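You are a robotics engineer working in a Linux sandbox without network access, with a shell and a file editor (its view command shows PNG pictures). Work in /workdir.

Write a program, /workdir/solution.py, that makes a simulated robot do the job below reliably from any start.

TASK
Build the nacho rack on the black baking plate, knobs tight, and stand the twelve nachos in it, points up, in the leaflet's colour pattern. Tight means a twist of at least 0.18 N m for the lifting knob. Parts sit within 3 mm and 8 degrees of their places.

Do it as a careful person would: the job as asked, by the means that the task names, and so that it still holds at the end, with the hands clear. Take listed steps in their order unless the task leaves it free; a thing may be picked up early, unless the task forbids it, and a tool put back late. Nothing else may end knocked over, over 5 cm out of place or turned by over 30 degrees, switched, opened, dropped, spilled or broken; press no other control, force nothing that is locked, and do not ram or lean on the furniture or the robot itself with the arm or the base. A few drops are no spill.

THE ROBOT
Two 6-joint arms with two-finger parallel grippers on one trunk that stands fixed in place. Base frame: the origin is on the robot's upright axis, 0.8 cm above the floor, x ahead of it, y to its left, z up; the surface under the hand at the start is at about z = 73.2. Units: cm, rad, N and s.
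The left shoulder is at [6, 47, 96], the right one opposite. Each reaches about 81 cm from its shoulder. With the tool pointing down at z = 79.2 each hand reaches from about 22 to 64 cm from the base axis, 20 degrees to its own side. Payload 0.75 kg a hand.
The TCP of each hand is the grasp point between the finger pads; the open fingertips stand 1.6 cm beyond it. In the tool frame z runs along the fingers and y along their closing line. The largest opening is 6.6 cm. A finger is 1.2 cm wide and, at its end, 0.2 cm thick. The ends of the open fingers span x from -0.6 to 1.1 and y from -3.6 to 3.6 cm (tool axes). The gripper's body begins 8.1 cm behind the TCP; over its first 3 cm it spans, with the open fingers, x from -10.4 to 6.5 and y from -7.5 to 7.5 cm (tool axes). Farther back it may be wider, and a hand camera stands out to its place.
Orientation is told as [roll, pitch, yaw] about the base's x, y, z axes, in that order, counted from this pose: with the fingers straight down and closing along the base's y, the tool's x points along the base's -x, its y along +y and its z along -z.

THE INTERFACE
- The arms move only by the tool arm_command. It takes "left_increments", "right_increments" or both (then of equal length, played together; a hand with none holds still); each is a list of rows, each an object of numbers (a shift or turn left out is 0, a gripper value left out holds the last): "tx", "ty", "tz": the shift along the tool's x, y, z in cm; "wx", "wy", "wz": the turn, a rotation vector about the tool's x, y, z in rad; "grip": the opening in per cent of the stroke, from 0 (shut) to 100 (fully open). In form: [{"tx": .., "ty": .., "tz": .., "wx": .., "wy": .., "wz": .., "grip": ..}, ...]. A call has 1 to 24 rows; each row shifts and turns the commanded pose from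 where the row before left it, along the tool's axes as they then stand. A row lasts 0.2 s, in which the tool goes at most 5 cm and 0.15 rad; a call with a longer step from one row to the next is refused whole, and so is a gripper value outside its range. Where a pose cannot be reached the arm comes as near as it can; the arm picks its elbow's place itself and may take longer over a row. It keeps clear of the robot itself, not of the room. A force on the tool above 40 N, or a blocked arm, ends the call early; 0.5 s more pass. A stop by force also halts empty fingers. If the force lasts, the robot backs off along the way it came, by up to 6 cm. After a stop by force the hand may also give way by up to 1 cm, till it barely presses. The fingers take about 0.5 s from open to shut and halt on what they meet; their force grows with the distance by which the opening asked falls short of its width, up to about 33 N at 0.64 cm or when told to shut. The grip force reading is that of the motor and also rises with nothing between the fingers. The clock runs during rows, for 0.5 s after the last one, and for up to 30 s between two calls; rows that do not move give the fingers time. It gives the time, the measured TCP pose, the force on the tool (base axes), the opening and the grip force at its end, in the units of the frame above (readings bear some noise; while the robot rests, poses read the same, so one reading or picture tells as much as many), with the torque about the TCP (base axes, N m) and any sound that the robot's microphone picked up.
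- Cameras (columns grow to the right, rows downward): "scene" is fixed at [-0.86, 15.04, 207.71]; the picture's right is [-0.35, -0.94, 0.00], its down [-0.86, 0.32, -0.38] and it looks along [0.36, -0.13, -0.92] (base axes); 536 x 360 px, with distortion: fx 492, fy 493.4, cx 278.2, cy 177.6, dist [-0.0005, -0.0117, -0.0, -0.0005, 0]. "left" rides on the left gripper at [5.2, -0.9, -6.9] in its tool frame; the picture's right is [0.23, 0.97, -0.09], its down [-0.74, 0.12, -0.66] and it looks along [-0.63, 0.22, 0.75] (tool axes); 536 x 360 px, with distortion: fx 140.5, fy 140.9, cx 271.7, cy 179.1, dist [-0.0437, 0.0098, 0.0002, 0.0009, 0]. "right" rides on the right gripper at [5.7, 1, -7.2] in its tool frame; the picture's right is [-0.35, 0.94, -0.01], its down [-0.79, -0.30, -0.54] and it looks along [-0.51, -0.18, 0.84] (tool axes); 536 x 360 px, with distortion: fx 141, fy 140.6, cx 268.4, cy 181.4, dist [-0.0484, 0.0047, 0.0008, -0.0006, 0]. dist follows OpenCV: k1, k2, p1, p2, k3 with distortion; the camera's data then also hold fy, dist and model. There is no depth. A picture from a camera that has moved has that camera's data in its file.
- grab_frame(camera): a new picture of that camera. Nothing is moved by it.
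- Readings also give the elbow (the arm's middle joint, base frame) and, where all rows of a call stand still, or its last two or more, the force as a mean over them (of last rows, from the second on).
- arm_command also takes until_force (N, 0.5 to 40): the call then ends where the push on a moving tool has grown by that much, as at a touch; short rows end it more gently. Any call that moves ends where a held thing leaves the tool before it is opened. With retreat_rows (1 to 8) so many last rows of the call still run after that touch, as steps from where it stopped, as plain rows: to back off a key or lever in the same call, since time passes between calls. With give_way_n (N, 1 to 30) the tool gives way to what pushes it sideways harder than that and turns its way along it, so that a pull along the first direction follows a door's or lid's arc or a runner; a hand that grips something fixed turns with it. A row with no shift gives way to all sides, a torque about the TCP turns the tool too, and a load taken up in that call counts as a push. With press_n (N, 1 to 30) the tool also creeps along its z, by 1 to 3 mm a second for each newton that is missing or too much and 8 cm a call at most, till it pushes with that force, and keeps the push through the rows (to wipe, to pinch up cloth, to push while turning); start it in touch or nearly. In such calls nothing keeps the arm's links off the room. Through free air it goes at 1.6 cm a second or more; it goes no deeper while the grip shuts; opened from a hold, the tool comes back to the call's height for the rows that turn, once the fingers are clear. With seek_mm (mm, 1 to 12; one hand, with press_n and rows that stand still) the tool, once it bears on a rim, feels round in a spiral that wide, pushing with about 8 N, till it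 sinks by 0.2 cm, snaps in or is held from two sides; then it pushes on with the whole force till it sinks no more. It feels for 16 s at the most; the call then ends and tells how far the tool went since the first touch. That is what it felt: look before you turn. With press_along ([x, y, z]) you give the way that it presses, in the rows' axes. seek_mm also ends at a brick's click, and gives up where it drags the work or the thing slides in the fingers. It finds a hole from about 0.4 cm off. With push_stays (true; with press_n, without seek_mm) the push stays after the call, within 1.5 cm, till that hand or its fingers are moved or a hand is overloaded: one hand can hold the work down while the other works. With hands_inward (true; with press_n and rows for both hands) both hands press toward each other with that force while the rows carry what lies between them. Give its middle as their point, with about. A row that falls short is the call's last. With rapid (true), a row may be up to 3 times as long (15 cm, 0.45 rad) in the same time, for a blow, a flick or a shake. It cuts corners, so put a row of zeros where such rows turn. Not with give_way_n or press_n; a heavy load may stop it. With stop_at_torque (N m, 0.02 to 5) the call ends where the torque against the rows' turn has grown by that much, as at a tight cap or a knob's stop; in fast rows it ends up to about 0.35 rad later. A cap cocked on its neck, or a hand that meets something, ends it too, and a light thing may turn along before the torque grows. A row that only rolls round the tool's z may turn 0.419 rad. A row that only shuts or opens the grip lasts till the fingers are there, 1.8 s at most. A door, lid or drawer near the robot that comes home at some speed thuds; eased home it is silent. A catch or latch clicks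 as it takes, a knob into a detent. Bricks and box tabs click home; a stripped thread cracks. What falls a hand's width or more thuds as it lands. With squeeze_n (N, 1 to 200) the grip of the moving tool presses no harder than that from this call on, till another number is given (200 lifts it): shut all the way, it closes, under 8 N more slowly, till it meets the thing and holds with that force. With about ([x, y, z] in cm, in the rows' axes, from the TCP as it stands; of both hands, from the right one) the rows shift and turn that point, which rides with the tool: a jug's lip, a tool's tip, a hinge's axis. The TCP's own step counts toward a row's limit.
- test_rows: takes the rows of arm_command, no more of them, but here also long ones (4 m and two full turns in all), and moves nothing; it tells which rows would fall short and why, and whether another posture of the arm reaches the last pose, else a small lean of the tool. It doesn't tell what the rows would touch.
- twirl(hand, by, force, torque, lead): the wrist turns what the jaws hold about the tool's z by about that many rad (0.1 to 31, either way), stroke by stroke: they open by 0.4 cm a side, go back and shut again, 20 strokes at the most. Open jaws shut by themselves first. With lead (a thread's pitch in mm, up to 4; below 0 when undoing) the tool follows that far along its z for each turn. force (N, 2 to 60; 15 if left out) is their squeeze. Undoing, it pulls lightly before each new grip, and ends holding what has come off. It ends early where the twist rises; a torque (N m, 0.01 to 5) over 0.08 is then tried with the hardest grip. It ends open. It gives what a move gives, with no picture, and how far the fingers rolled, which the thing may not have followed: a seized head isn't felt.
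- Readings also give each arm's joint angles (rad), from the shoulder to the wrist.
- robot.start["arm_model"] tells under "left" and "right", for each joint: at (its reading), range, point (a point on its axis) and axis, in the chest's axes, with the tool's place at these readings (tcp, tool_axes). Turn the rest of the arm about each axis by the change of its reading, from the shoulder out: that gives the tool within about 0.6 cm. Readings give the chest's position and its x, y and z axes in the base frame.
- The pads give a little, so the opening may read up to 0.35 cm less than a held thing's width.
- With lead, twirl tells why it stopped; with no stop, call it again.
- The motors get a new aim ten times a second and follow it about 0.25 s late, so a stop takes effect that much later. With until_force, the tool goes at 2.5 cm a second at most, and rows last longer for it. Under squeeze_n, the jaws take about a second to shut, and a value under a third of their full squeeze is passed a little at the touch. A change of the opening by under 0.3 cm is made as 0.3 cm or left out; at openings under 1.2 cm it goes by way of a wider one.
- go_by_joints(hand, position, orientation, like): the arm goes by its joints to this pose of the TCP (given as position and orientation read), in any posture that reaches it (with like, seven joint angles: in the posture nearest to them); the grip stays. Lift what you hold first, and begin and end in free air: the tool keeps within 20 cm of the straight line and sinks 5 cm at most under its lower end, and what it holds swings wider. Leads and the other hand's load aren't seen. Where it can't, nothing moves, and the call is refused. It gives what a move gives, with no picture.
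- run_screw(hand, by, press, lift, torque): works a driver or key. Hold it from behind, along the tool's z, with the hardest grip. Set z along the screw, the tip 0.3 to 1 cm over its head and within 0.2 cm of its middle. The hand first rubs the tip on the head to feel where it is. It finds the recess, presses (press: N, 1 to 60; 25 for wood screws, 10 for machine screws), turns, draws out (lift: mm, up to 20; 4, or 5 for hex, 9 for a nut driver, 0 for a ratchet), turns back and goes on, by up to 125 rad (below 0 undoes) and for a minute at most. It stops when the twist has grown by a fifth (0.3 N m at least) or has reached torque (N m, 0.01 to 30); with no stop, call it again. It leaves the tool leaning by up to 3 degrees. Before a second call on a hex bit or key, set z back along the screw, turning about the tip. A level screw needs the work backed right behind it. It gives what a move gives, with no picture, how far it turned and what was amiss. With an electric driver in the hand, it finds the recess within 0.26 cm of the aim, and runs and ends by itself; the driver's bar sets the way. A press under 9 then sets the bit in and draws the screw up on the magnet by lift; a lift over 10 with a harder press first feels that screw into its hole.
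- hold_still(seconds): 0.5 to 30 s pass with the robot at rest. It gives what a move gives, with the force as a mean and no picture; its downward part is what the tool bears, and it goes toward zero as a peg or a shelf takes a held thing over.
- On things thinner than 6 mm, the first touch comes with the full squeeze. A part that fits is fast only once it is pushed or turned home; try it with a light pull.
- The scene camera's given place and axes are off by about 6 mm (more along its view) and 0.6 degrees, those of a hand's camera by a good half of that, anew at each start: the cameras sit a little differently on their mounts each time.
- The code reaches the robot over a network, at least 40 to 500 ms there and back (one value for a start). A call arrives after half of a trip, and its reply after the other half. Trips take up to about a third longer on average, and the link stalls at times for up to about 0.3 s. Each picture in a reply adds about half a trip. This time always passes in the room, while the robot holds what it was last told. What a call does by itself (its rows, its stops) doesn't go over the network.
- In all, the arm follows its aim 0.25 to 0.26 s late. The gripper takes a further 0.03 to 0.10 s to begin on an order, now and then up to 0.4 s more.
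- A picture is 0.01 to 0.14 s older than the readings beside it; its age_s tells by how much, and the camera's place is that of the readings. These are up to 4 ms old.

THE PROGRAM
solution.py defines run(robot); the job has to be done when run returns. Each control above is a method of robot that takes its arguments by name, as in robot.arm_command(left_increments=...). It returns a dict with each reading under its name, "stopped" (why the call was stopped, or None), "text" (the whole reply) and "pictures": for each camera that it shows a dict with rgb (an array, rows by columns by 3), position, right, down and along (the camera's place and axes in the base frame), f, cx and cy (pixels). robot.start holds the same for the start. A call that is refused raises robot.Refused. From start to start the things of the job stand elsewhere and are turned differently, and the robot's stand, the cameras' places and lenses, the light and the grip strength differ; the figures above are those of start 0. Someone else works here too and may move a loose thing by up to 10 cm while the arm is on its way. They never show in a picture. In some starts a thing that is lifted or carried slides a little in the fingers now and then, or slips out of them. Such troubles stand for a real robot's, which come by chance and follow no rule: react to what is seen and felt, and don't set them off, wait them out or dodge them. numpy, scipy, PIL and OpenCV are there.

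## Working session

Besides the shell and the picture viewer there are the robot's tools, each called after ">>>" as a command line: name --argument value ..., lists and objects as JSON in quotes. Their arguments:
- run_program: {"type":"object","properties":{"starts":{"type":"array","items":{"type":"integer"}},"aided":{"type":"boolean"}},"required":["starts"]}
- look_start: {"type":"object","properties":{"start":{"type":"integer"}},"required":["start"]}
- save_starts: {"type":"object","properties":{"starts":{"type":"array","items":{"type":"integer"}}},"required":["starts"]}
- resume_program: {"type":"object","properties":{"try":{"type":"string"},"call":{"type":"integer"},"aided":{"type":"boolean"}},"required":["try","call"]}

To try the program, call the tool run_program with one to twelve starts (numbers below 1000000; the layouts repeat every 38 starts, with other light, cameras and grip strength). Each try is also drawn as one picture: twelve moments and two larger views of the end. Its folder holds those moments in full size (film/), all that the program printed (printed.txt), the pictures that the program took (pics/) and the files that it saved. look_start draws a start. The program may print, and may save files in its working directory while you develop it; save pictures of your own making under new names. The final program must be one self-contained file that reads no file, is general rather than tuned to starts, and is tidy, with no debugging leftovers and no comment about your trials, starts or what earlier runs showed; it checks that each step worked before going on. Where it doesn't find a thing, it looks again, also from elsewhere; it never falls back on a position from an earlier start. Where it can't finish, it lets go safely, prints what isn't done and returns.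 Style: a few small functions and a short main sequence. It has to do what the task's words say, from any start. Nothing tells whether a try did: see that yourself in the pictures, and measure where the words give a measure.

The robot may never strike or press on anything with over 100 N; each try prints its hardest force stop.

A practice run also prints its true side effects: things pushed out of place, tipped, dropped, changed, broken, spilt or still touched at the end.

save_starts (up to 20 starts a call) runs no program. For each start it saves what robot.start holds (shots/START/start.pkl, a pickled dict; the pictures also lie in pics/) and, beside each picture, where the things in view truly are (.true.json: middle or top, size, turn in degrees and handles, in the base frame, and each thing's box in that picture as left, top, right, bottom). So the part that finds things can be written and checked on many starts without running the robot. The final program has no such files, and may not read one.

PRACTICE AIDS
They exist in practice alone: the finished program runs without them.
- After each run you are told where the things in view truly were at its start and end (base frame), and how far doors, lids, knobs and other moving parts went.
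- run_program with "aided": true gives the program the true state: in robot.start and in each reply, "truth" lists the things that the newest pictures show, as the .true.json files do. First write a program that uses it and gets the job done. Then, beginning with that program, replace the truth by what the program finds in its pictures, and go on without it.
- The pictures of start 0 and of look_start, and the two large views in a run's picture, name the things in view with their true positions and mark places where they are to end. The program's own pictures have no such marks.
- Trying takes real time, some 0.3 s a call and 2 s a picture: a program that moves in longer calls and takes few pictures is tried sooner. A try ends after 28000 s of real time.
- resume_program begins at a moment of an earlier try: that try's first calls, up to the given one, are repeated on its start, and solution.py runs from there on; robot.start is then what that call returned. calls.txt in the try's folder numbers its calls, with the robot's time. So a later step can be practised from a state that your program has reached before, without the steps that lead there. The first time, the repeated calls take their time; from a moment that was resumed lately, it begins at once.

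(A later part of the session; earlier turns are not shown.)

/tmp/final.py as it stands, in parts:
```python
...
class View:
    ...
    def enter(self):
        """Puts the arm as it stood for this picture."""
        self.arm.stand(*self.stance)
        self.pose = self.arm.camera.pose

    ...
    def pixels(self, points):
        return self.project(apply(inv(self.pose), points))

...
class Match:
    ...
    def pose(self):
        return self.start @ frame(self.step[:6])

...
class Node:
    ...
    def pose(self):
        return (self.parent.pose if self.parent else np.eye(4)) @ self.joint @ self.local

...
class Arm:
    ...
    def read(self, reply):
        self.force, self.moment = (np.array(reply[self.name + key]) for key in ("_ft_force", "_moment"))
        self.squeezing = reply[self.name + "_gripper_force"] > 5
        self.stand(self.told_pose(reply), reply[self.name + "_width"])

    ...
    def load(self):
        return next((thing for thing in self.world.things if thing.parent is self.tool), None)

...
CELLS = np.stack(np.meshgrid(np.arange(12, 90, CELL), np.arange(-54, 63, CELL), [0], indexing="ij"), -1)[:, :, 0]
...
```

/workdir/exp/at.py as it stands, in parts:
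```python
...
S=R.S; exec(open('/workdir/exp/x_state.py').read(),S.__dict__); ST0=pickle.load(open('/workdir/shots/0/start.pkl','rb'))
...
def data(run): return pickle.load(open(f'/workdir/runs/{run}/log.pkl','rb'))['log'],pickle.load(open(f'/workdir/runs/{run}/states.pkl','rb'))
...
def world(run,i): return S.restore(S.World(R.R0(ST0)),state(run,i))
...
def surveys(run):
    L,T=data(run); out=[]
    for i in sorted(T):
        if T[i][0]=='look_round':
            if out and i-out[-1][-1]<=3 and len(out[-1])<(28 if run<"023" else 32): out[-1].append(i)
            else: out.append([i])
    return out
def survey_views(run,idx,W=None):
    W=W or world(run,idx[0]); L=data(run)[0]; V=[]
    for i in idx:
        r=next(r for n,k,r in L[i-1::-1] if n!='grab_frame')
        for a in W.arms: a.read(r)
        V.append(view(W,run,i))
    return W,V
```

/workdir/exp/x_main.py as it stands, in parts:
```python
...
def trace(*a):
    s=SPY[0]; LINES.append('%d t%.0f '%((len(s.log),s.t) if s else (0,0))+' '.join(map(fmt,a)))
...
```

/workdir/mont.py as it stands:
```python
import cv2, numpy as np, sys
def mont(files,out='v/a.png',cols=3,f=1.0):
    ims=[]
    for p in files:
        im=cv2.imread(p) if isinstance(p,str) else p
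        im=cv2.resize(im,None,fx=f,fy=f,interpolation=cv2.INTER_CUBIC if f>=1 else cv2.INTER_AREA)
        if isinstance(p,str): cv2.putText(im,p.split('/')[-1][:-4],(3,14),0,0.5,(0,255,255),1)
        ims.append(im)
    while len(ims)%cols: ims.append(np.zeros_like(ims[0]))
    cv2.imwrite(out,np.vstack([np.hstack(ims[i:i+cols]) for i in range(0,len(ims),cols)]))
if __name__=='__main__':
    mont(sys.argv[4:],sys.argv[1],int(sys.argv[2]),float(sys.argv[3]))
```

>>> run_program --starts '[14,33,85,86,97,76,78,79,81,82,84,110]' --aided true

```text
start 14: the program ran to its end; ended at 1956 s after 1266 calls; force stops 0; side effects: none; picture: runs/038_start14/film.png
truly, at the start (base frame, cm): baking plate middle [53.8, -2.1, 76.2], turned -109.0 degrees; slotted rail middle [30.9, 12.5, 74.8], turned -101.0 degrees; slotted rail middle [38.5, -6.1, 74.8], turned -102.0 degrees; slotted rail middle [41.4, 24.3, 74.8], turned 75.0 degrees; slotted rail middle [28.2, -15.2, 74.8], turned -107.0 degrees; clamp bar middle [49.3, 32.4, 74.3], turned -7.0 degrees; clamp bar middle [60.0, -37.4, 74.3], turned 31.0 degrees; spinach nacho middle [59.0, 25.4, 76.8], turned -100.0 degrees; spinach nacho middle [51.2, -30.4, 76.8], turned -102.0 degrees; spinach nacho middle [47.0, -29.5, 76.8], turned 78.0 degrees; spinach nacho middle [50.7, 18.3, 76.3], turned 83.0 degrees; beetroot nacho middle [44.4, -21.0, 76.8], turned -102.0 degrees; beetroot nacho middle [61.9, 17.1, 76.8], turned 80.0 degrees; beetroot nacho middle [52.8, -22.8, 76.8], turned -102.0 degrees; beetroot nacho middle [48.6, -21.9, 76.8], turned 78.0 degrees; corn nacho middle [57.7, 17.8, 76.8], turned 80.0 degrees
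truly, at the end (base frame, cm): baking plate middle [39.0, -0.7, 76.2], turned -110.0 degrees; slotted rail middle [37.1, 0.0, 75.5], turned -110.0 degrees; slotted rail middle [33.3, 1.4, 75.5], turned -110.0 degrees; slotted rail middle [41.0, -1.3, 75.5], turned 70.0 degrees; slotted rail middle [44.8, -2.8, 75.5], turned -110.0 degrees; clamp bar middle [42.6, 9.4, 76.8], turned 69.0 degrees; clamp bar middle [35.3, -10.6, 76.8], turned 69.0 degrees; spinach nacho middle [39.2, 6.1, 77.7], turned -110.0 degrees; spinach nacho middle [33.4, 1.6, 77.7], turned -110.0 degrees; spinach nacho middle [38.9, -7.2, 77.7], turned 70.0 degrees; spinach nacho middle [44.8, -2.7, 77.7], turned 70.0 degrees; beetroot nacho middle [40.9, -1.5, 77.7], turned -110.0 degrees; beetroot nacho middle [31.1, -4.6, 77.7], turned 70.0 degrees; beetroot nacho middle [47.2, 3.3, 77.7], turned -110.0 degrees; beetroot nacho middle [37.1, 0.0, 77.7], turned 70.0 degrees; corn nacho middle [43.2, 4.5, 77.7], turned 70.0 degrees
Trouble: the rail is not where it was
Trouble: stopped in row 14 (left hand): the held thing left the tool; the commanded pose is now the measured one
The rack is built and loaded.
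calls 1266 t 1956 cpu 61

start 33: the program ran to its end; ended at 1536 s after 1065 calls; force stops 0; side effects: none; picture: runs/038_start33/film.png
truly, at the start (base frame, cm): baking plate middle [43.6, -9.5, 76.1], turned -112.0 degrees; slotted rail middle [26.2, 6.1, 74.9], turned -104.0 degrees; slotted rail middle [23.8, -17.4, 74.9], turned -108.0 degrees; slotted rail middle [35.3, 9.4, 74.9], turned 72.0 degrees; slotted rail middle [28.9, -20.8, 74.9], turned -108.0 degrees; clamp bar middle [62.4, 30.3, 74.5], turned -130.0 degrees; clamp bar middle [33.5, -41.8, 74.5], turned -115.0 degrees; spinach nacho middle [40.3, -27.8, 76.6], turned 75.0 degrees; spinach nacho middle [38.7, -34.3, 76.6], turned 75.0 degrees; spinach nacho middle [42.3, -35.2, 76.6], turned -105.0 degrees; spinach nacho middle [57.9, 11.9, 76.6], turned 64.0 degrees; beetroot nacho middle [54.5, 13.5, 76.6], turned -115.0 degrees; beetroot nacho middle [47.5, -29.5, 76.6], turned -105.0 degrees; beetroot nacho middle [43.9, -28.6, 76.6], turned 77.0 degrees; beetroot nacho middle [57.4, 19.6, 76.6], turned 65.0 degrees; corn nacho middle [46.0, -36.0, 76.6], turned 77.0 degrees
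truly, at the end (base frame, cm): baking plate middle [37.8, 3.0, 76.1], turned -121.0 degrees; slotted rail middle [39.3, 2.2, 75.5], turned -121.0 degrees; slotted rail middle [33.2, 5.8, 75.5], turned 59.0 degrees; slotted rail middle [36.2, 4.0, 75.5], turned -121.0 degrees; slotted rail middle [42.4, 0.3, 75.5], turned 59.0 degrees; clamp bar middle [42.6, 10.9, 76.6], turned -121.0 degrees; clamp bar middle [33.0, -4.8, 76.6], turned -121.0 degrees; spinach nacho middle [42.3, 0.2, 77.4], turned 59.0 degrees; spinach nacho middle [36.5, -2.4, 77.4], turned 59.0 degrees; spinach nacho middle [33.2, 5.8, 77.4], turned -121.0 degrees; spinach nacho middle [38.9, 8.6, 77.4], turned 59.0 degrees; beetroot nacho middle [45.1, 4.9, 77.4], turned -121.0 degrees; beetroot nacho middle [30.4, 1.2, 77.4], turned -121.0 degrees; beetroot nacho middle [39.2, 2.1, 77.4], turned 59.0 degrees; beetroot nacho middle [36.2, 3.9, 77.4], turned 59.0 degrees; corn nacho middle [33.4, -0.6, 77.4], turned 59.0 degrees
Trouble: the rail is not where it was
The rack is built and loaded.
calls 1065 t 1536 cpu 51

start 85: the program ran to its end; ended at 1542 s after 1054 calls; force stops 0; side effects: none; picture: runs/038_start85/film.png
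truly, at the start (base frame, cm): baking plate middle [48.8, 13.5, 75.2], turned -72.0 degrees; slotted rail middle [27.8, 16.4, 73.8], turned -79.0 degrees; slotted rail middle [36.1, 3.3, 73.8], turned 93.0 degrees; slotted rail middle [31.0, 23.0, 73.8], turned -83.0 degrees; slotted rail middle [30.8, -11.9, 73.8], turned 92.0 degrees; clamp bar middle [33.8, 42.0, 73.4], turned 72.0 degrees; clamp bar middle [37.5, -18.6, 73.4], turned -164.0 degrees; spinach nacho middle [54.4, -14.2, 75.8], turned -75.0 degrees; spinach nacho middle [56.5, 36.0, 75.8], turned 113.0 degrees; spinach nacho middle [46.1, 39.7, 75.8], turned -69.0 degrees; spinach nacho middle [48.9, 32.9, 75.8], turned 113.0 degrees; beetroot nacho middle [52.7, 34.5, 75.8], turned 113.0 degrees; beetroot nacho middle [48.8, -8.0, 75.8], turned 105.0 degrees; beetroot nacho middle [50.4, -15.2, 75.8], turned -77.0 degrees; beetroot nacho middle [53.6, 42.8, 75.8], turned 111.0 degrees; corn nacho middle [49.9, 41.2, 75.8], turned 111.0 degrees
truly, at the end (base frame, cm): baking plate middle [41.9, 12.6, 75.2], turned -97.0 degrees; slotted rail middle [36.2, 13.2, 74.5], turned -97.0 degrees; slotted rail middle [43.8, 12.4, 74.5], turned 83.0 degrees; slotted rail middle [40.1, 12.8, 74.5], turned -97.0 degrees; slotted rail middle [47.6, 11.8, 74.5], turned 83.0 degrees; clamp bar middle [43.2, 22.6, 75.8], turned 83.0 degrees; clamp bar middle [40.8, 2.5, 75.8], turned 83.0 degrees; spinach nacho middle [36.2, 13.2, 76.6], turned -97.0 degrees; spinach nacho middle [43.1, 6.4, 76.6], turned 83.0 degrees; spinach nacho middle [40.8, 18.6, 76.6], turned -97.0 degrees; spinach nacho middle [47.6, 11.9, 76.6], turned 83.0 degrees; beetroot nacho middle [48.4, 17.8, 76.6], turned 83.0 degrees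; beetroot nacho middle [40.1, 13.0, 76.6], turned -97.0 degrees; beetroot nacho middle [35.5, 7.2, 76.6], turned -97.0 degrees; beetroot nacho middle [43.9, 12.2, 76.6], turned 83.0 degrees; corn nacho middle [46.9, 5.8, 76.6], turned 83.0 degrees
The rack is built and loaded.
calls 1054 t 1542 cpu 45

start 86: the program ran to its end; ended at 1339 s after 1092 calls; force stops 0; side effects: none; picture: runs/038_start86/film.png
truly, at the start (base frame, cm): baking plate middle [52.4, 2.7, 76.7], turned -89.0 degrees; slotted rail middle [36.4, 12.9, 75.4], turned -86.0 degrees; slotted rail middle [36.3, -17.2, 75.4], turned -97.0 degrees; slotted rail middle [63.5, 1.9, 75.4], turned -89.0 degrees; slotted rail middle [42.7, -9.0, 75.4], turned -83.0 degrees; clamp bar middle [41.5, 33.8, 75.0], turned 76.0 degrees; clamp bar middle [40.8, -33.4, 75.0], turned -78.0 degrees; spinach nacho middle [60.3, 26.0, 77.2], turned 94.0 degrees; spinach nacho middle [56.6, 25.7, 77.2], turned 94.0 degrees; spinach nacho middle [59.1, -26.6, 77.2], turned -105.0 degrees; spinach nacho middle [62.6, -27.6, 77.2], turned -105.0 degrees; beetroot nacho middle [53.2, -25.5, 76.7], turned -114.0 degrees; beetroot nacho middle [64.5, -21.3, 77.2], turned -105.0 degrees; beetroot nacho middle [57.4, -19.1, 77.2], turned -105.0 degrees; beetroot nacho middle [61.0, -20.2, 77.2], turned 73.0 degrees; corn nacho middle [56.1, 32.4, 77.2], turned -87.0 degrees
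truly, at the end (base frame, cm): baking plate middle [40.5, 0.8, 76.7], turned -91.0 degrees; slotted rail middle [38.8, 0.8, 76.1], turned -91.0 degrees; slotted rail middle [35.3, 0.8, 76.1], turned -91.0 degrees; slotted rail middle [45.8, 0.8, 76.1], turned -91.0 degrees; slotted rail middle [42.3, 0.7, 76.1], turned -91.0 degrees; clamp bar middle [40.7, 9.9, 77.2], turned 89.0 degrees; clamp bar middle [40.4, -8.3, 77.2], turned -91.0 degrees; spinach nacho middle [45.8, 0.7, 77.9], turned 89.0 degrees; spinach nacho middle [38.8, 6.3, 77.9], turned 89.0 degrees; spinach nacho middle [42.3, -4.6, 77.9], turned -91.0 degrees; spinach nacho middle [35.2, 0.9, 77.9], turned -91.0 degrees; beetroot nacho middle [45.9, 6.3, 77.9], turned -91.0 degrees; beetroot nacho middle [35.2, -4.5, 77.9], turned -91.0 degrees; beetroot nacho middle [42.3, 0.6, 77.9], turned -91.0 degrees; beetroot nacho middle [38.8, 0.9, 77.9], turned 89.0 degrees; corn nacho middle [35.3, 6.4, 77.9], turned -91.0 degrees
Trouble: the rail is not where it was
The rack is built and loaded.
calls 1092 t 1339 cpu 49

start 97: the program ran to its end; ended at 1663 s after 1023 calls; force stops 0; side effects: none; picture: runs/038_start97/film.png
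truly, at the start (base frame, cm): baking plate middle [36.3, -2.8, 75.7], turned -91.0 degrees; slotted rail middle [18.8, 10.5, 74.4], turned -87.0 degrees; slotted rail middle [20.3, -15.6, 74.4], turned -86.0 degrees; slotted rail middle [24.1, 8.3, 74.4], turned -90.0 degrees; slotted rail middle [25.7, -18.1, 74.4], turned -90.0 degrees; clamp bar middle [24.7, 33.5, 74.0], turned -102.0 degrees; clamp bar middle [31.7, -23.6, 74.0], turned -157.0 degrees; spinach nacho middle [45.1, 16.1, 76.2], turned 101.0 degrees; spinach nacho middle [36.1, 21.5, 76.2], turned -79.0 degrees; spinach nacho middle [41.3, 15.3, 76.2], turned 101.0 degrees; spinach nacho middle [38.9, -28.3, 76.2], turned 103.0 degrees; beetroot nacho middle [39.9, 22.2, 76.2], turned 101.0 degrees; beetroot nacho middle [42.7, -27.5, 76.2], turned 103.0 degrees; beetroot nacho middle [45.0, -19.8, 76.2], turned -78.0 degrees; beetroot nacho middle [46.5, -26.6, 76.2], turned 102.0 degrees; corn nacho middle [37.4, -21.4, 76.2], turned -78.0 degrees
truly, at the end (base frame, cm): baking plate middle [36.1, -2.2, 75.7], turned -98.0 degrees; slotted rail middle [41.6, -2.9, 75.1], turned 82.0 degrees; slotted rail middle [38.0, -2.4, 75.1], turned -98.0 degrees; slotted rail middle [34.2, -1.9, 75.0], turned -98.0 degrees; slotted rail middle [30.6, -1.4, 75.0], turned -97.0 degrees; clamp bar middle [37.3, 7.3, 76.2], turned -97.0 degrees; clamp bar middle [34.8, -11.7, 76.2], turned 82.0 degrees; spinach nacho middle [37.2, -8.2, 77.0], turned 82.0 degrees; spinach nacho middle [30.6, -1.6, 77.0], turned -97.0 degrees; spinach nacho middle [34.9, 3.8, 77.0], turned 83.0 degrees; spinach nacho middle [41.6, -2.9, 77.0], turned 82.0 degrees; beetroot nacho middle [42.3, 2.7, 77.0], turned 83.0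 degrees; beetroot nacho middle [34.2, -1.8, 77.0], turned 82.0 degrees; beetroot nacho middle [38.0, -2.2, 77.0], turned -98.0 degrees; beetroot nacho middle [29.9, -7.0, 77.0], turned 83.0 degrees; corn nacho middle [40.7, -8.7, 77.0], turned -97.0 degrees
The rack is built and loaded.
calls 1023 t 1663 cpu 54

start 76: the program ran to its end; ended at 1403 s after 1098 calls; force stops 0; side effects: none; picture: runs/038_start76/film.png
truly, at the start (base frame, cm): baking plate middle [51.2, 2.1, 75.2], turned -100.0 degrees; slotted rail middle [34.1, 12.5, 74.0], turned -96.0 degrees; slotted rail middle [31.7, -15.1, 74.0], turned -92.0 degrees; slotted rail middle [64.8, 18.0, 74.0], turned -84.0 degrees; slotted rail middle [38.0, -7.4, 74.0], turned -105.0 degrees; clamp bar middle [44.4, 38.2, 73.6], turned -114.0 degrees; clamp bar middle [32.5, -35.2, 73.6], turned -2.0 degrees; spinach nacho middle [50.4, 28.8, 75.7], turned 74.0 degrees; spinach nacho middle [49.2, -24.4, 75.3], turned 41.0 degrees; spinach nacho middle [56.3, -31.3, 75.7], turned 50.0 degrees; spinach nacho middle [57.8, -23.8, 75.7], turned 50.0 degrees; beetroot nacho middle [53.5, -29.0, 75.7], turned 50.0 degrees; beetroot nacho middle [60.6, -26.2, 75.7], turned -130.0 degrees; beetroot nacho middle [53.9, 27.8, 75.7], turned 75.0 degrees; beetroot nacho middle [48.5, 22.4, 75.7], turned 74.0 degrees; corn nacho middle [55.7, 20.3, 75.7], turned -106.0 degrees
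truly, at the end (base frame, cm): baking plate middle [43.1, 2.9, 75.2], turned -105.0 degrees; slotted rail middle [41.4, 3.4, 74.6], turned -105.0 degrees; slotted rail middle [44.8, 2.5, 74.6], turned -105.0 degrees; slotted rail middle [48.2, 1.6, 74.6], turned -104.0 degrees; slotted rail middle [37.9, 4.2, 74.6], turned -105.0 degrees; clamp bar middle [45.4, 11.9, 75.7], turned -105.0 degrees; clamp bar middle [40.7, -6.0, 75.7], turned -104.0 degrees; spinach nacho middle [42.8, 8.5, 76.5], turned 75.0 degrees; spinach nacho middle [48.2, 1.4, 76.5], turned 75.0 degrees; spinach nacho middle [37.9, 4.1, 76.5], turned 75.0 degrees; spinach nacho middle [43.5, -2.7, 76.5], turned 75.0 degrees; beetroot nacho middle [36.6, -1.0, 76.5], turned 75.0 degrees; beetroot nacho middle [41.4, 3.5, 76.5], turned -105.0 degrees; beetroot nacho middle [44.9, 2.4, 76.5], turned 75.0 degrees; beetroot nacho middle [49.6, 6.8, 76.5], turned 76.0 degrees; corn nacho middle [40.1, -1.8, 76.5], turned -105.0 degrees
Trouble: the rail is not where it was
Trouble: the rail does not go into its place
The rack is built and loaded.
calls 1098 t 1403 cpu 51

start 78: the program ran to its end; ended at 1320 s after 1029 calls; force stops 0; side effects: none; picture: runs/038_start78/film.png
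truly, at the start (base frame, cm): baking plate middle [55.7, -1.5, 76.1], turned -103.0 degrees; slotted rail middle [39.0, 15.9, 74.6], turned -104.0 degrees; slotted rail middle [34.0, -12.0, 74.6], turned -99.0 degrees; slotted rail middle [44.4, 17.3, 74.6], turned -98.0 degrees; slotted rail middle [38.5, -14.3, 74.6], turned -101.0 degrees; clamp bar middle [70.0, 32.7, 74.2], turned 94.0 degrees; clamp bar middle [45.0, -38.9, 74.2], turned 96.0 degrees; spinach nacho middle [48.8, -26.7, 76.7], turned -105.0 degrees; spinach nacho middle [68.0, 22.8, 76.7], turned -104.0 degrees; spinach nacho middle [58.9, -21.3, 76.7], turned -105.0 degrees; spinach nacho middle [57.8, 17.4, 76.7], turned 76.0 degrees; beetroot nacho middle [50.7, -19.2, 76.7], turned 75.0 degrees; beetroot nacho middle [66.1, 15.3, 76.7], turned 76.0 degrees; beetroot nacho middle [63.8, 23.8, 76.7], turned 77.0 degrees; beetroot nacho middle [54.8, -20.3, 76.7], turned 76.0 degrees; corn nacho middle [59.7, 24.8, 76.7], turned -103.0 degrees
truly, at the end (base frame, cm): baking plate middle [40.3, 0.3, 76.1], turned -106.0 degrees; slotted rail middle [34.4, 2.0, 75.4], turned -106.0 degrees; slotted rail middle [38.3, 0.8, 75.4], turned -106.0 degrees; slotted rail middle [46.1, -1.4, 75.4], turned -106.0 degrees; slotted rail middle [42.3, -0.3, 75.4], turned -106.0 degrees; clamp bar middle [43.2, 10.4, 76.6], turned 74.0 degrees; clamp bar middle [37.3, -9.9, 76.6], turned 74.0 degrees; spinach nacho middle [46.2, -1.3, 77.5], turned -106.0 degrees; spinach nacho middle [34.4, 1.8, 77.5], turned -106.0 degrees; spinach nacho middle [40.6, -6.3, 77.5], turned -105.0 degrees; spinach nacho middle [40.0, 6.9, 77.5], turned 74.0 degrees; beetroot nacho middle [42.3, -0.2, 77.5], turned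 74.0 degrees; beetroot nacho middle [32.6, -4.1, 77.5], turned 74.0 degrees; beetroot nacho middle [47.9, 4.7, 77.5], turned -106.0 degrees; beetroot nacho middle [38.3, 0.8, 77.5], turned 73.0 degrees; corn nacho middle [36.2, 7.8, 77.5], turned -106.0 degrees
Trouble: the rail is not where it was
The rack is built and loaded.
calls 1029 t 1320 cpu 45

start 79: the program ran to its end; ended at 1188 s after 989 calls; force stops 0; side effects: none; picture: runs/038_start79/film.png
truly, at the start (base frame, cm): baking plate middle [49.1, 1.7, 75.8], turned -81.0 degrees; slotted rail middle [29.1, 16.5, 74.4], turned -76.0 degrees; slotted rail middle [30.1, -16.0, 74.4], turned -98.0 degrees; slotted rail middle [47.6, 45.6, 74.4], turned 173.0 degrees; slotted rail middle [37.0, -12.7, 74.4], turned -87.0 degrees; clamp bar middle [35.8, 24.4, 74.0], turned -27.0 degrees; clamp bar middle [50.3, -37.2, 74.0], turned 102.0 degrees; spinach nacho middle [56.6, -24.7, 76.4], turned -69.0 degrees; spinach nacho middle [52.7, -26.3, 76.4], turned 111.0 degrees; spinach nacho middle [48.8, -27.8, 76.4], turned -69.0 degrees; spinach nacho middle [53.8, -17.7, 76.4], turned 111.0 degrees; beetroot nacho middle [51.0, 33.9, 76.4], turned -91.0 degrees; beetroot nacho middle [55.2, 33.9, 76.4], turned 89.0 degrees; beetroot nacho middle [46.7, 26.4, 76.4], turned -90.0 degrees; beetroot nacho middle [50.9, 26.4, 76.4], turned -90.0 degrees; corn nacho middle [46.0, -20.8, 76.4], turned -68.0 degrees
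truly, at the end (base frame, cm): baking plate middle [42.0, 0.6, 75.8], turned -82.0 degrees; slotted rail middle [40.1, 0.2, 75.1], turned -81.0 degrees; slotted rail middle [44.0, 0.9, 75.1], turned -82.0 degrees; slotted rail middle [36.1, -0.4, 75.1], turned 98.0 degrees; slotted rail middle [47.9, 1.5, 75.1], turned 98.0 degrees; clamp bar middle [40.5, 10.8, 76.4], turned 99.0 degrees; clamp bar middle [43.6, -9.6, 76.4], turned 99.0 degrees; spinach nacho middle [39.2, 6.4, 77.2], turned 99.0 degrees; spinach nacho middle [36.1, -0.3, 77.2], turned -82.0 degrees; spinach nacho middle [48.0, 1.6, 77.2], turned 98.0 degrees; spinach nacho middle [44.9, -5.2, 77.2], turned 99.0 degrees; beetroot nacho middle [37.0, -6.6, 77.2], turned -81.0 degrees; beetroot nacho middle [40.0, 0.2, 77.2], turned 98.0 degrees; beetroot nacho middle [47.0, 7.6, 77.2], turned -81.0 degrees; beetroot nacho middle [44.1, 0.8, 77.2], turned -82.0 degrees; corn nacho middle [48.9, -4.6, 77.2], turned 98.0 degrees
Trouble: the bar is not where it was
The rack is built and loaded.
calls 989 t 1188 cpu 42

start 81: the program ran to its end; ended at 1128 s after 962 calls; force stops 0; side effects: none; picture: runs/038_start81/film.png
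truly, at the start (base frame, cm): baking plate middle [46.9, 1.5, 76.3], turned 78.0 degrees; slotted rail middle [23.9, 11.3, 75.0], turned -101.0 degrees; slotted rail middle [21.9, -11.5, 75.0], turned -91.0 degrees; slotted rail middle [31.9, 6.1, 75.0], turned -83.0 degrees; slotted rail middle [27.1, -14.4, 75.0], turned -90.0 degrees; clamp bar middle [30.5, 25.6, 74.6], turned -3.0 degrees; clamp bar middle [25.1, -34.2, 74.6], turned 29.0 degrees; spinach nacho middle [42.8, -26.7, 76.8], turned 112.0 degrees; spinach nacho middle [36.9, -21.6, 76.8], turned -69.0 degrees; spinach nacho middle [42.6, 27.5, 76.3], turned -108.0 degrees; spinach nacho middle [43.7, 22.3, 76.8], turned 77.0 degrees; beetroot nacho middle [51.0, 20.5, 76.8], turned 77.0 degrees; beetroot nacho middle [48.9, 28.0, 76.8], turned -103.0 degrees; beetroot nacho middle [39.3, -28.0, 76.8], turned -70.0 degrees; beetroot nacho middle [52.6, 27.1, 76.8], turned 76.0 degrees; corn nacho middle [40.4, -20.3, 76.8], turned 110.0 degrees
truly, at the end (base frame, cm): baking plate middle [39.6, 1.8, 76.3], turned 53.0 degrees; slotted rail middle [41.0, 0.7, 75.7], turned -127.0 degrees; slotted rail middle [43.9, -1.4, 75.7], turned -127.0 degrees; slotted rail middle [38.2, 2.9, 75.7], turned -127.0 degrees; slotted rail middle [35.3, 5.1, 75.7], turned -127.0 degrees; clamp bar middle [45.1, 9.2, 76.8], turned 53.0 degrees; clamp bar middle [34.1, -5.6, 76.8], turned -127.0 degrees; spinach nacho middle [35.4, 5.3, 77.6], turned 53.0 degrees; spinach nacho middle [37.7, -3.6, 77.6], turned -127.0 degrees; spinach nacho middle [43.9, -1.2, 77.6], turned 53.0 degrees; spinach nacho middle [41.5, 7.3, 77.6], turned 53.0 degrees; beetroot nacho middle [40.8, 0.6, 77.6], turned 53.0 degrees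; beetroot nacho middle [38.1, 2.8, 77.6], turned -127.0 degrees; beetroot nacho middle [47.3, 3.1, 77.6], turned -127.0 degrees; beetroot nacho middle [31.9, 0.5, 77.6], turned 53.0 degrees; corn nacho middle [38.6, 9.5, 77.6], turned 53.0 degrees
The rack is built and loaded.
calls 962 t 1128 cpu 51

start 82: the program ran to its end; ended at 1255 s after 985 calls; force stops 0; side effects: none; picture: runs/038_start82/film.png
truly, at the start (base frame, cm): baking plate middle [48.4, 4.1, 76.0], turned -93.0 degrees; slotted rail middle [25.9, 17.1, 74.6], turned -87.0 degrees; slotted rail middle [29.0, -8.4, 74.6], turned -93.0 degrees; slotted rail middle [33.1, 18.4, 74.6], turned -97.0 degrees; slotted rail middle [35.7, -6.6, 74.6], turned -89.0 degrees; clamp bar middle [28.3, 38.0, 74.2], turned -70.0 degrees; clamp bar middle [32.5, -29.6, 74.2], turned -108.0 degrees; spinach nacho middle [56.7, -22.6, 76.5], turned -130.0 degrees; spinach nacho middle [49.2, -25.5, 76.5], turned 50.0 degrees; spinach nacho middle [46.6, 23.9, 76.5], turned 73.0 degrees; spinach nacho middle [42.9, 25.0, 76.5], turned 73.0 degrees; beetroot nacho middle [44.9, 31.7, 76.5], turned 72.0 degrees; beetroot nacho middle [52.3, -28.0, 76.5], turned 50.0 degrees; beetroot nacho middle [50.4, 22.8, 76.5], turned 74.0 degrees; beetroot nacho middle [53.7, -20.1, 76.5], turned 51.0 degrees; corn nacho middle [52.4, 29.5, 76.5], turned -106.0 degrees
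truly, at the end (base frame, cm): baking plate middle [42.4, 2.1, 76.0], turned -98.0 degrees; slotted rail middle [40.7, 2.4, 75.3], turned -98.0 degrees; slotted rail middle [37.0, 2.9, 75.3], turned -98.0 degrees; slotted rail middle [44.3, 1.8, 75.3], turned -98.0 degrees; slotted rail middle [47.9, 1.3, 75.3], turned 82.0 degrees; clamp bar middle [43.7, 11.7, 76.5], turned -99.0 degrees; clamp bar middle [41.1, -7.4, 76.5], turned -97.0 degrees; spinach nacho middle [47.9, 1.3, 77.3], turned -98.0 degrees; spinach nacho middle [43.4, -3.9, 77.3], turned 82.0 degrees; spinach nacho middle [37.0, 2.8, 77.3], turned 82.0 degrees; spinach nacho middle [41.4, 8.2, 77.3], turned 82.0 degrees; beetroot nacho middle [44.3, 1.8, 77.3], turned 82.0 degrees; beetroot nacho middle [36.2, -2.8, 77.3], turned 82.0 degrees; beetroot nacho middle [48.7, 7.0, 77.3], turned 82.0 degrees; beetroot nacho middle [40.7, 2.5, 77.3], turned 82.0 degrees; corn nacho middle [37.7, 8.6, 77.3], turned -98.0 degrees
Trouble: the rail is not where it was
The rack is built and loaded.
calls 985 t 1254 cpu 66

start 84: the program ran to its end; ended at 1567 s after 1023 calls; force stops 0; side effects: none; picture: runs/038_start84/film.png
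truly, at the start (base frame, cm): baking plate middle [49.7, 7.9, 76.0], turned -80.0 degrees; slotted rail middle [27.8, 16.5, 74.7], turned -81.0 degrees; slotted rail middle [33.0, -5.8, 74.7], turned -85.0 degrees; slotted rail middle [35.7, 19.3, 74.7], turned -88.0 degrees; slotted rail middle [41.8, -14.1, 74.7], turned -74.0 degrees; clamp bar middle [28.5, 44.7, 74.3], turned -148.0 degrees; clamp bar middle [71.6, -27.7, 74.3], turned 72.0 degrees; spinach nacho middle [60.8, -16.5, 76.6], turned 117.0 degrees; spinach nacho middle [48.4, 32.3, 76.6], turned 98.0 degrees; spinach nacho middle [45.4, 24.8, 76.6], turned -83.0 degrees; spinach nacho middle [53.2, 25.7, 76.6], turned 97.0 degrees; beetroot nacho middle [57.6, -10.1, 76.6], turned -63.0 degrees; beetroot nacho middle [57.3, -18.2, 76.6], turned 117.0 degrees; beetroot nacho middle [44.5, 31.8, 76.6], turned 97.0 degrees; beetroot nacho middle [54.1, -11.9, 76.6], turned -65.0 degrees; corn nacho middle [49.3, 25.3, 76.6], turned -83.0 degrees
truly, at the end (base frame, cm): baking plate middle [40.5, 2.9, 76.0], turned -82.0 degrees; slotted rail middle [42.4, 3.1, 75.4], turned -82.0 degrees; slotted rail middle [38.6, 2.6, 75.4], turned -82.0 degrees; slotted rail middle [34.9, 2.0, 75.4], turned -82.0 degrees; slotted rail middle [46.1, 3.6, 75.4], turned -82.0 degrees; clamp bar middle [39.0, 12.5, 76.6], turned -82.0 degrees; clamp bar middle [41.9, -6.8, 76.6], turned 98.0 degrees; spinach nacho middle [43.3, -2.6, 77.4], turned -82.0 degrees; spinach nacho middle [34.9, 2.1, 77.4], turned 98.0 degrees; spinach nacho middle [46.1, 3.5, 77.4], turned -82.0 degrees; spinach nacho middle [37.8, 8.3, 77.4], turned 98.0 degrees; beetroot nacho middle [35.8, -3.6, 77.4], turned 98.0 degrees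; beetroot nacho middle [38.6, 2.6, 77.4], turned 99.0 degrees; beetroot nacho middle [45.3, 9.3, 77.4], turned 98.0 degrees; beetroot nacho middle [42.4, 3.3, 77.4], turned -82.0 degrees; corn nacho middle [41.6, 8.8, 77.4], turned -82.0 degrees
The rack is built and loaded.
calls 1023 t 1567 cpu 41

start 110: the program ran to its end; ended at 1673 s after 1292 calls; force stops 0; side effects: none; picture: runs/038_start110/film.png
truly, at the start (base frame, cm): baking plate middle [57.6, 4.7, 77.0], turned -95.0 degrees; slotted rail middle [28.3, 21.9, 75.6], turned -85.0 degrees; slotted rail middle [35.3, -13.4, 75.6], turned -89.0 degrees; slotted rail middle [33.8, 15.5, 75.6], turned -84.0 degrees; slotted rail middle [43.8, -9.0, 75.6], turned 87.0 degrees; clamp bar middle [46.5, 46.8, 75.2], turned -71.0 degrees; clamp bar middle [41.8, -32.6, 75.2], turned -72.0 degrees; spinach nacho middle [51.7, 27.5, 77.6], turned 62.0 degrees; spinach nacho middle [57.6, -16.3, 77.6], turned 75.0 degrees; spinach nacho middle [49.3, -21.0, 77.1], turned -112.0 degrees; spinach nacho middle [55.2, 34.1, 77.6], turned -118.0 degrees; beetroot nacho middle [55.8, -23.5, 77.6], turned -105.0 degrees; beetroot nacho middle [51.5, 36.0, 77.6], turned -118.0 degrees; beetroot nacho middle [59.8, -24.5, 77.6], turned -104.0 degrees; beetroot nacho middle [55.3, 25.6, 77.6], turned 63.0 degrees; corn nacho middle [61.6, -17.3, 77.6], turned 76.0 degrees
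truly, at the end (base frame, cm): baking plate middle [43.7, 4.5, 77.0], turned -100.0 degrees; slotted rail middle [41.8, 4.8, 76.4], turned -100.0 degrees; slotted rail middle [37.9, 5.4, 76.4], turned 80.0 degrees; slotted rail middle [49.4, 3.5, 76.4], turned -100.0 degrees; slotted rail middle [45.6, 4.2, 76.4], turned -100.0 degrees; clamp bar middle [45.4, 14.6, 77.6], turned -100.0 degrees; clamp bar middle [42.0, -5.7, 77.6], turned -100.0 degrees; spinach nacho middle [37.9, 5.3, 78.4], turned -100.0 degrees; spinach nacho middle [44.5, -1.9, 78.4], turned 80.0 degrees; spinach nacho middle [49.5, 3.6, 78.4], turned -100.0 degrees; spinach nacho middle [42.8, 10.9, 78.4], turned 80.0 degrees; beetroot nacho middle [37.0, -0.5, 78.4], turned -100.0 degrees; beetroot nacho middle [50.4, 9.6, 78.4], turned 80.0 degrees; beetroot nacho middle [41.8, 4.8, 78.4], turned -100.0 degrees; beetroot nacho middle [45.7, 4.4, 78.4], turned -101.0 degrees; corn nacho middle [38.9, 11.3, 78.4], turned 80.0 degrees
Trouble: the rail is not where it was
Trouble: stopped in row 4 (right hand): the held thing left the tool; the commanded pose is now the measured one
Trouble: stopped in row 6 (left hand): the held thing left the tool; the commanded pose is now the measured one
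Trouble: the rail is not where it was
The rack is built and loaded.
calls 1292 t 1673 cpu 97
```

```bash
cd /workdir; cp -r src src_038; python exp/chk.py 038 2>&1 | cut -c1-220; cat exp/chk.py; python - <<'E'
import glob,pickle,numpy as np
for f in sorted(glob.glob('runs/038_*/trace.txt')):
    L=[l.split() for l in open(f).read().split('\n')]; tw=[]; out=[]; D=None
    for k,w in enumerate(L):
        if len(w)<3: continue
        if w[2]=='twist': tw.append(float(w[6][:-1]))
        elif tw and w[2] in('stroke','left','knob'): out.append('%.2f%s'%(np.mean(([0]*4+tw)[-4:]),'*' if w[2]=='left' else '')); tw=[]
        if w[2]=='CARRY': c=np.array([float(x.strip('[]')) for x in (w[4:6] if 'nacho' not in w else w[5:7])]); name=w[3]
        if w[2]=='TROUBLE' and 'where' in w:
            D=D or pickle.load(open(f.replace('trace.txt','log.pkl'),'rb'))['log']
            T=[t for t in D[int(w[0])-1][2]['truth'] if name in t['name']]; out.append('[moved %.1f]'%min([np.linalg.norm(np.array(t['centre'][:2])-c) for t in T]+[99]))
    print(f[5:-10],*out)
E
```

```text
038_start14 The rack is built and loaded. calls 1266 t 1956 cpu 61 | nachos 9/9 off 0.24 0.19 z -0.1..-0.1 tilt [90, 90, 90]
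     finds 4 87 the rail is not where it was; 182 stopped in row 14 (left hand): the held thing left the t 
038_start33 The rack is built and loaded. calls 1065 t 1536 cpu 51 | nachos 9/9 off 0.21 0.22 z -0.1..-0.1 tilt [90, 90, 90]
     finds 3 239 the rail is not where it was 
038_start76 The rack is built and loaded. calls 1098 t 1403 cpu 51 | nachos 10/10 off 0.18 0.10 z -0.1..-0.1 tilt [90, 90, 90]
     finds 4 151 the rail is not where it was; 294 the rail does not go into its place 
038_start78 The rack is built and loaded. calls 1029 t 1320 cpu 45 | nachos 9/9 off 0.17 0.15 z -0.2..-0.2 tilt [90, 90, 90]
     finds 3 158 the rail is not where it was 
038_start79 The rack is built and loaded. calls 989 t 1188 cpu 42 | nachos 9/9 off 0.14 0.12 z -0.1..-0.1 tilt [90, 90, 90]
     finds 3 291 the bar is not where it was 
038_start81 The rack is built and loaded. calls 962 t 1128 cpu 51 | nachos 9/9 off 0.28 0.11 z -0.1..-0.1 tilt [90, 90, 90]
     finds 2  
038_start82 The rack is built and loaded. calls 985 t 1254 cpu 66 | nachos 9/9 off 0.16 0.11 z -0.2..-0.2 tilt [90, 90, 90]
     finds 3 175 the rail is not where it was 
038_start84 The rack is built and loaded. calls 1023 t 1567 cpu 41 | nachos 9/9 off 0.17 0.14 z -0.1..-0.1 tilt [90, 90, 90]
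     finds 2  
038_start85 The rack is built and loaded. calls 1054 t 1542 cpu 45 | nachos 9/9 off 0.21 0.13 z -0.1..-0.1 tilt [90, 90, 90]
     finds 2  
038_start86 The rack is built and loaded. calls 1092 t 1339 cpu 49 | nachos 9/9 off 0.17 0.12 z -0.1..-0.1 tilt [90, 90, 90]
     finds 3 358 the rail is not where it was 
038_start97 The rack is built and loaded. calls 1023 t 1663 cpu 54 | nachos 9/9 off 0.25 0.15 z -0.1..-0.1 tilt [90, 90, 90]
     finds 3  
038_start110 The rack is built and loaded. calls 1292 t 1673 cpu 97 | nachos 9/9 off 0.22 0.16 z -0.1..-0.1 tilt [90, 90, 90]
     finds 7 65 the rail is not where it was; 128 stopped in row 4 (right hand): the held thing left the t; 240 stopped in row 6 (left hand): the held thing left the to; 381 the rail is not where it was 
# chk.py NNN : end state of aided runs from the truth of the last 46 calls; plus troubles
import sys,pickle,glob,numpy as np,re
PAT='RGYYRGGRYYGR'; COL={'beetroot nacho':'R','spinach nacho':'G','corn nacho':'Y'}
for d in sorted(glob.glob(f'/workdir/runs/{sys.argv[1]}*'),key=lambda d:int(d.split('start')[1])):
    try: L=pickle.load(open(d+'/log.pkl','rb'))['log']
    except Exception as e: print(d,e); continue
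    T=[]
    for n,k,r in L[:-47:-1]:
        for t in r.get('truth') or []:
            if not any(u['name']==t['name'] and np.linalg.norm(np.subtract(u['centre'],t['centre']))<1.5 for u in T): T.append(t)
    s=d.split('/')[-1]+' '+' '.join(open(d+'/printed.txt').read().strip().split('\n')[-2:])[:90]
    P=[t for t in T if t['name']=='baking plate']
    N=[t for t in T if t['name'] in COL and P and np.linalg.norm(np.subtract(t['centre'],P[0]['centre']))<12]
    if len(N)>2:
        p=P[0]; k=p['size'][0]/23; a=np.radians(p['yaw']); a=a if np.sin(a)<0 else a+np.pi
        X=np.array([np.subtract(t['centre'],p['centre'])[:2] for t in N])@np.array([[np.cos(a),-np.sin(a)],[np.sin(a),np.cos(a)]])
        c=np.round(X[:,0]/5.9/k).astype(int); r=np.round((5.7-X[:,1]/k)/3.8).astype(int); G=np.c_[c*5.9,5.7-3.8*r]*k; E=X-G; t=G[:,::-1]*[-1,1]; E-=t*(t*E).sum()/(t*t).sum()
        ok=sum(0<=i<4 and PAT[3*i+j+1]==COL[n['name']] for i,j,n in zip(r,c,N)); z=np.array([n['foot_top_z'][0] for n in N])-p['foot_top_z'][0]-1.4*k
        s+=' | nachos %d/%d off %.2f %.2f z %.1f..%.1f tilt %s'%(ok,len(N),*abs(E).max(0),z.min(),z.max(),sorted(n['tilt'] for n in N)[-3:])
    print(s)
    tr=[re.sub(r' t\d+ TROUBLE','',l.strip())[:60] for l in open(d+'/trace.txt') if 'TROUBLE' in l or 'Traceback' in l]
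    nf=sum('FOUND' in l for l in open(d+'/trace.txt'))
    print('     finds',nf,'; '.join(tr[:6]),'...%d'%len(tr) if len(tr)>6 else '')
038_start110 [moved 5.9] [moved 8.0] 0.34* 0.33*
038_start14 [moved 6.2] 0.35* 0.40*
038_start33 [moved 8.1] 0.32 0.30* 0.41*
038_start76 [moved 4.9] 0.40* 0.36*
038_start78 [moved 7.0] 0.34* 0.43*
038_start79 [moved 5.2] 0.34* 0.38*
038_start81 0.30 0.36* 0.33*
038_start82 [moved 7.7] 0.30 0.35* 0.35*
038_start84 0.25 0.34* 0.34*
038_start85 0.35* 0.44*
038_start86 [moved 20.6] 0.38* 0.33*
038_start97 0.27 0.42* 0.34*
```

```bash
cd /workdir && grep -n -B6 -A1 "TROUBLE" runs/038_start86/trace.txt | cut -c1-140; grep "CARRY rail" runs/038_start86/trace.txt | tail -2 | cut -c1-100; sed -i "s/sorted(n\['tilt'\] for n in N)\[-3:\]/sorted({n['tilt'] for n in N})/" exp/chk.py; python exp/chk.py 03[78] | grep -o "start[0-9]* \|tilt.*" | tr '\n' ' '; python - <<'E'
import sys; sys.path[:0]=['/workdir/exp']
from at import *
from mont import mont
ims=[]
for n in (76,78,79,81,82,84,85,86,97,110):
    run=f'038_start{n}'; idx=surveys(run)[0][:20]; W,V=survey_views(run,idx); W2=world(run,max(data(run)[1]))
    h=(W2.hills>8)&(abs(S.CELLS[...,1])<22); P=S.CELLS[h]; c=np.r_[np.percentile(P[:,0],3)-1,P[:,1].mean(),W2.level+9]
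    v=V[5]; v.enter(); e=v.pose[:3,3]; f=(c-e)/np.linalg.norm(c-e); r=np.cross(f,(0,0,1)); r/=np.linalg.norm(r); d=np.cross(f,r)
    X,Y=np.meshgrid(np.linspace(-26,26,620),np.linspace(-9,11,240)); px=np.float32(v.pixels(c+X[...,None]*r+Y[...,None]*d))
    rgb=dec(data(run)[0][idx[5]-1][2])['pictures']['left']['rgb']; ims.append(cv2.remap(rgb[...,::-1].copy(),px,None,cv2.INTER_CUBIC))
mont(ims,'v/a.png',2)
E
```

```text
308-354 t425 close -0.06 0.12 [-0.08 0.07 0.00 0.34 -0.27 -0.09] [4.00 -6.10 6.60]
309-355 t426 close -0.06 0.11 [-0.08 0.08 0.00 0.34 -0.27 -0.03] [2.70 -5.60 6.90]
310-356 t426 lower 2.27 [-0.08 0.08 0.00 0.34 -0.27 -0.03] [2.50 -6.00 6.80]
311-357 t438 !! stopped in row 3 (left hand): it sank and bears again, or is held from two sides; the commanded pose is now the measured one
312-357 t438 seek stopped in row 3 (left hand): it sank and bears again, or is held from two sides; the commanded pose is now the measured o
313-358 t438   see rail (50 0.36 0.28 1.29)
314:358 t438 TROUBLE the rail is not where it was
315-360 t441 CARRY rail [45.46 1.07 81.25] to [44.00 16.00 74.68] left 0.98 [-2.80 -0.03 2.12] [0.15 0.02 -0.99]
360 t441 CARRY rail [45.46 1.07 81.25] to [44.00 16.00 74.68] left 0.98 [-2.80 -0.03 2.12] [0.15 0.0
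420 t521 CARRY rail [44.22 15.81 74.69] to [45.80 0.92 75.34] left 0.49 [-3.00 0.00 2.03] [0.00 0.00
start14  tilt [90] start14  start15  tilt [90, 91] start22  tilt [90] start27  tilt [90] start28  tilt [90] start29  tilt [90] start30  tilt [90] start31  tilt [90] start33  start33  tilt [90] start34  tilt [90] start36  tilt [90] start37  tilt [90] start76  tilt [90] start78  tilt [89, 90] start79  tilt [90] start81  tilt [90] start82  tilt [90] start84  tilt [90] start85  tilt [90] start86  tilt [90] start97  tilt [90] start110  tilt [90] 
```

View /workdir/v/a.png

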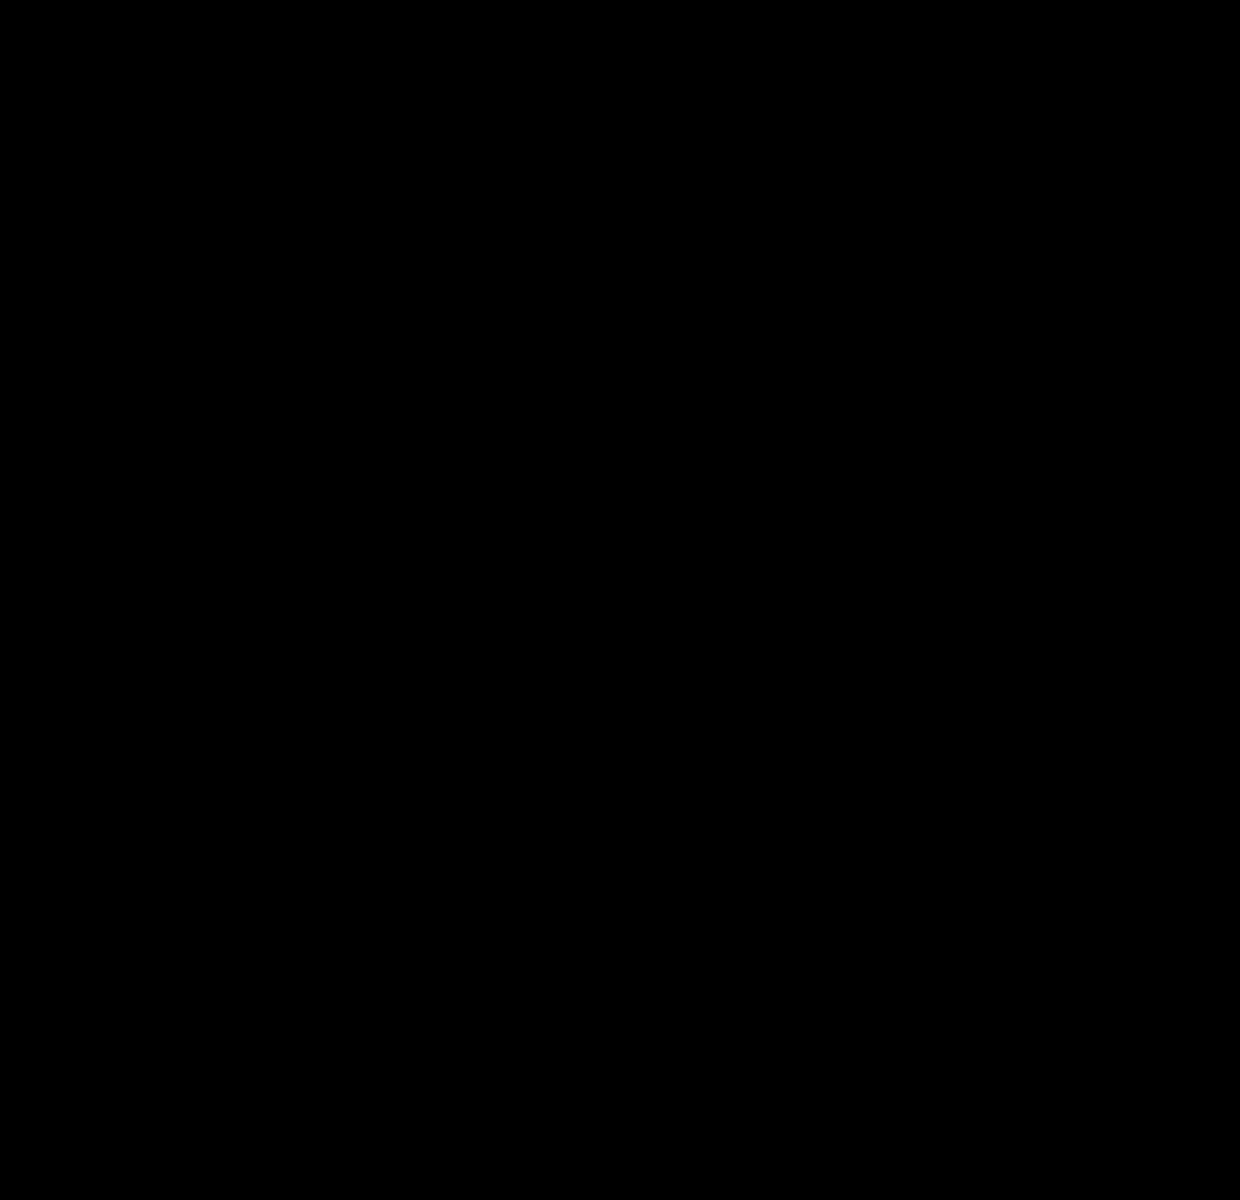

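```bash
cd /workdir && python - <<'E'
import sys; sys.path[:0]=['/workdir/exp']
from at import *
from mont import mont
ims=[]
for n in (76,78,79,81,82,84,85,86,97,110):
    run=f'038_start{n}'; idx=surveys(run)[0][:20]; W,V=survey_views(run,idx); W2=world(run,max(data(run)[1]))
    h=(W2.hills>8)&(abs(S.CELLS[...,1])<22)&(S.CELLS[...,0]>40); P=S.CELLS[h]; c=np.r_[np.percentile(P[:,0],3)-1,P[:,1].mean(),W2.level+5]
    v=V[15]; v.enter(); e=v.pose[:3,3]; f=(c-e)/np.linalg.norm(c-e); r=np.cross(f,(0,0,1)); r/=np.linalg.norm(r); d=np.cross(f,r)
    X,Y=np.meshgrid(np.linspace(-8,20,560),np.linspace(-5,6,220)); px=np.float32(v.pixels(c+X[...,None]*r+Y[...,None]*d))
    rgb=dec(data(run)[0][idx[15]-1][2])['pictures']['right']['rgb']; ims.append(cv2.remap(rgb[...,::-1].copy(),px,None,cv2.INTER_CUBIC))
mont(ims,'v/a.png',2)
E
```

```text
(no output)
```

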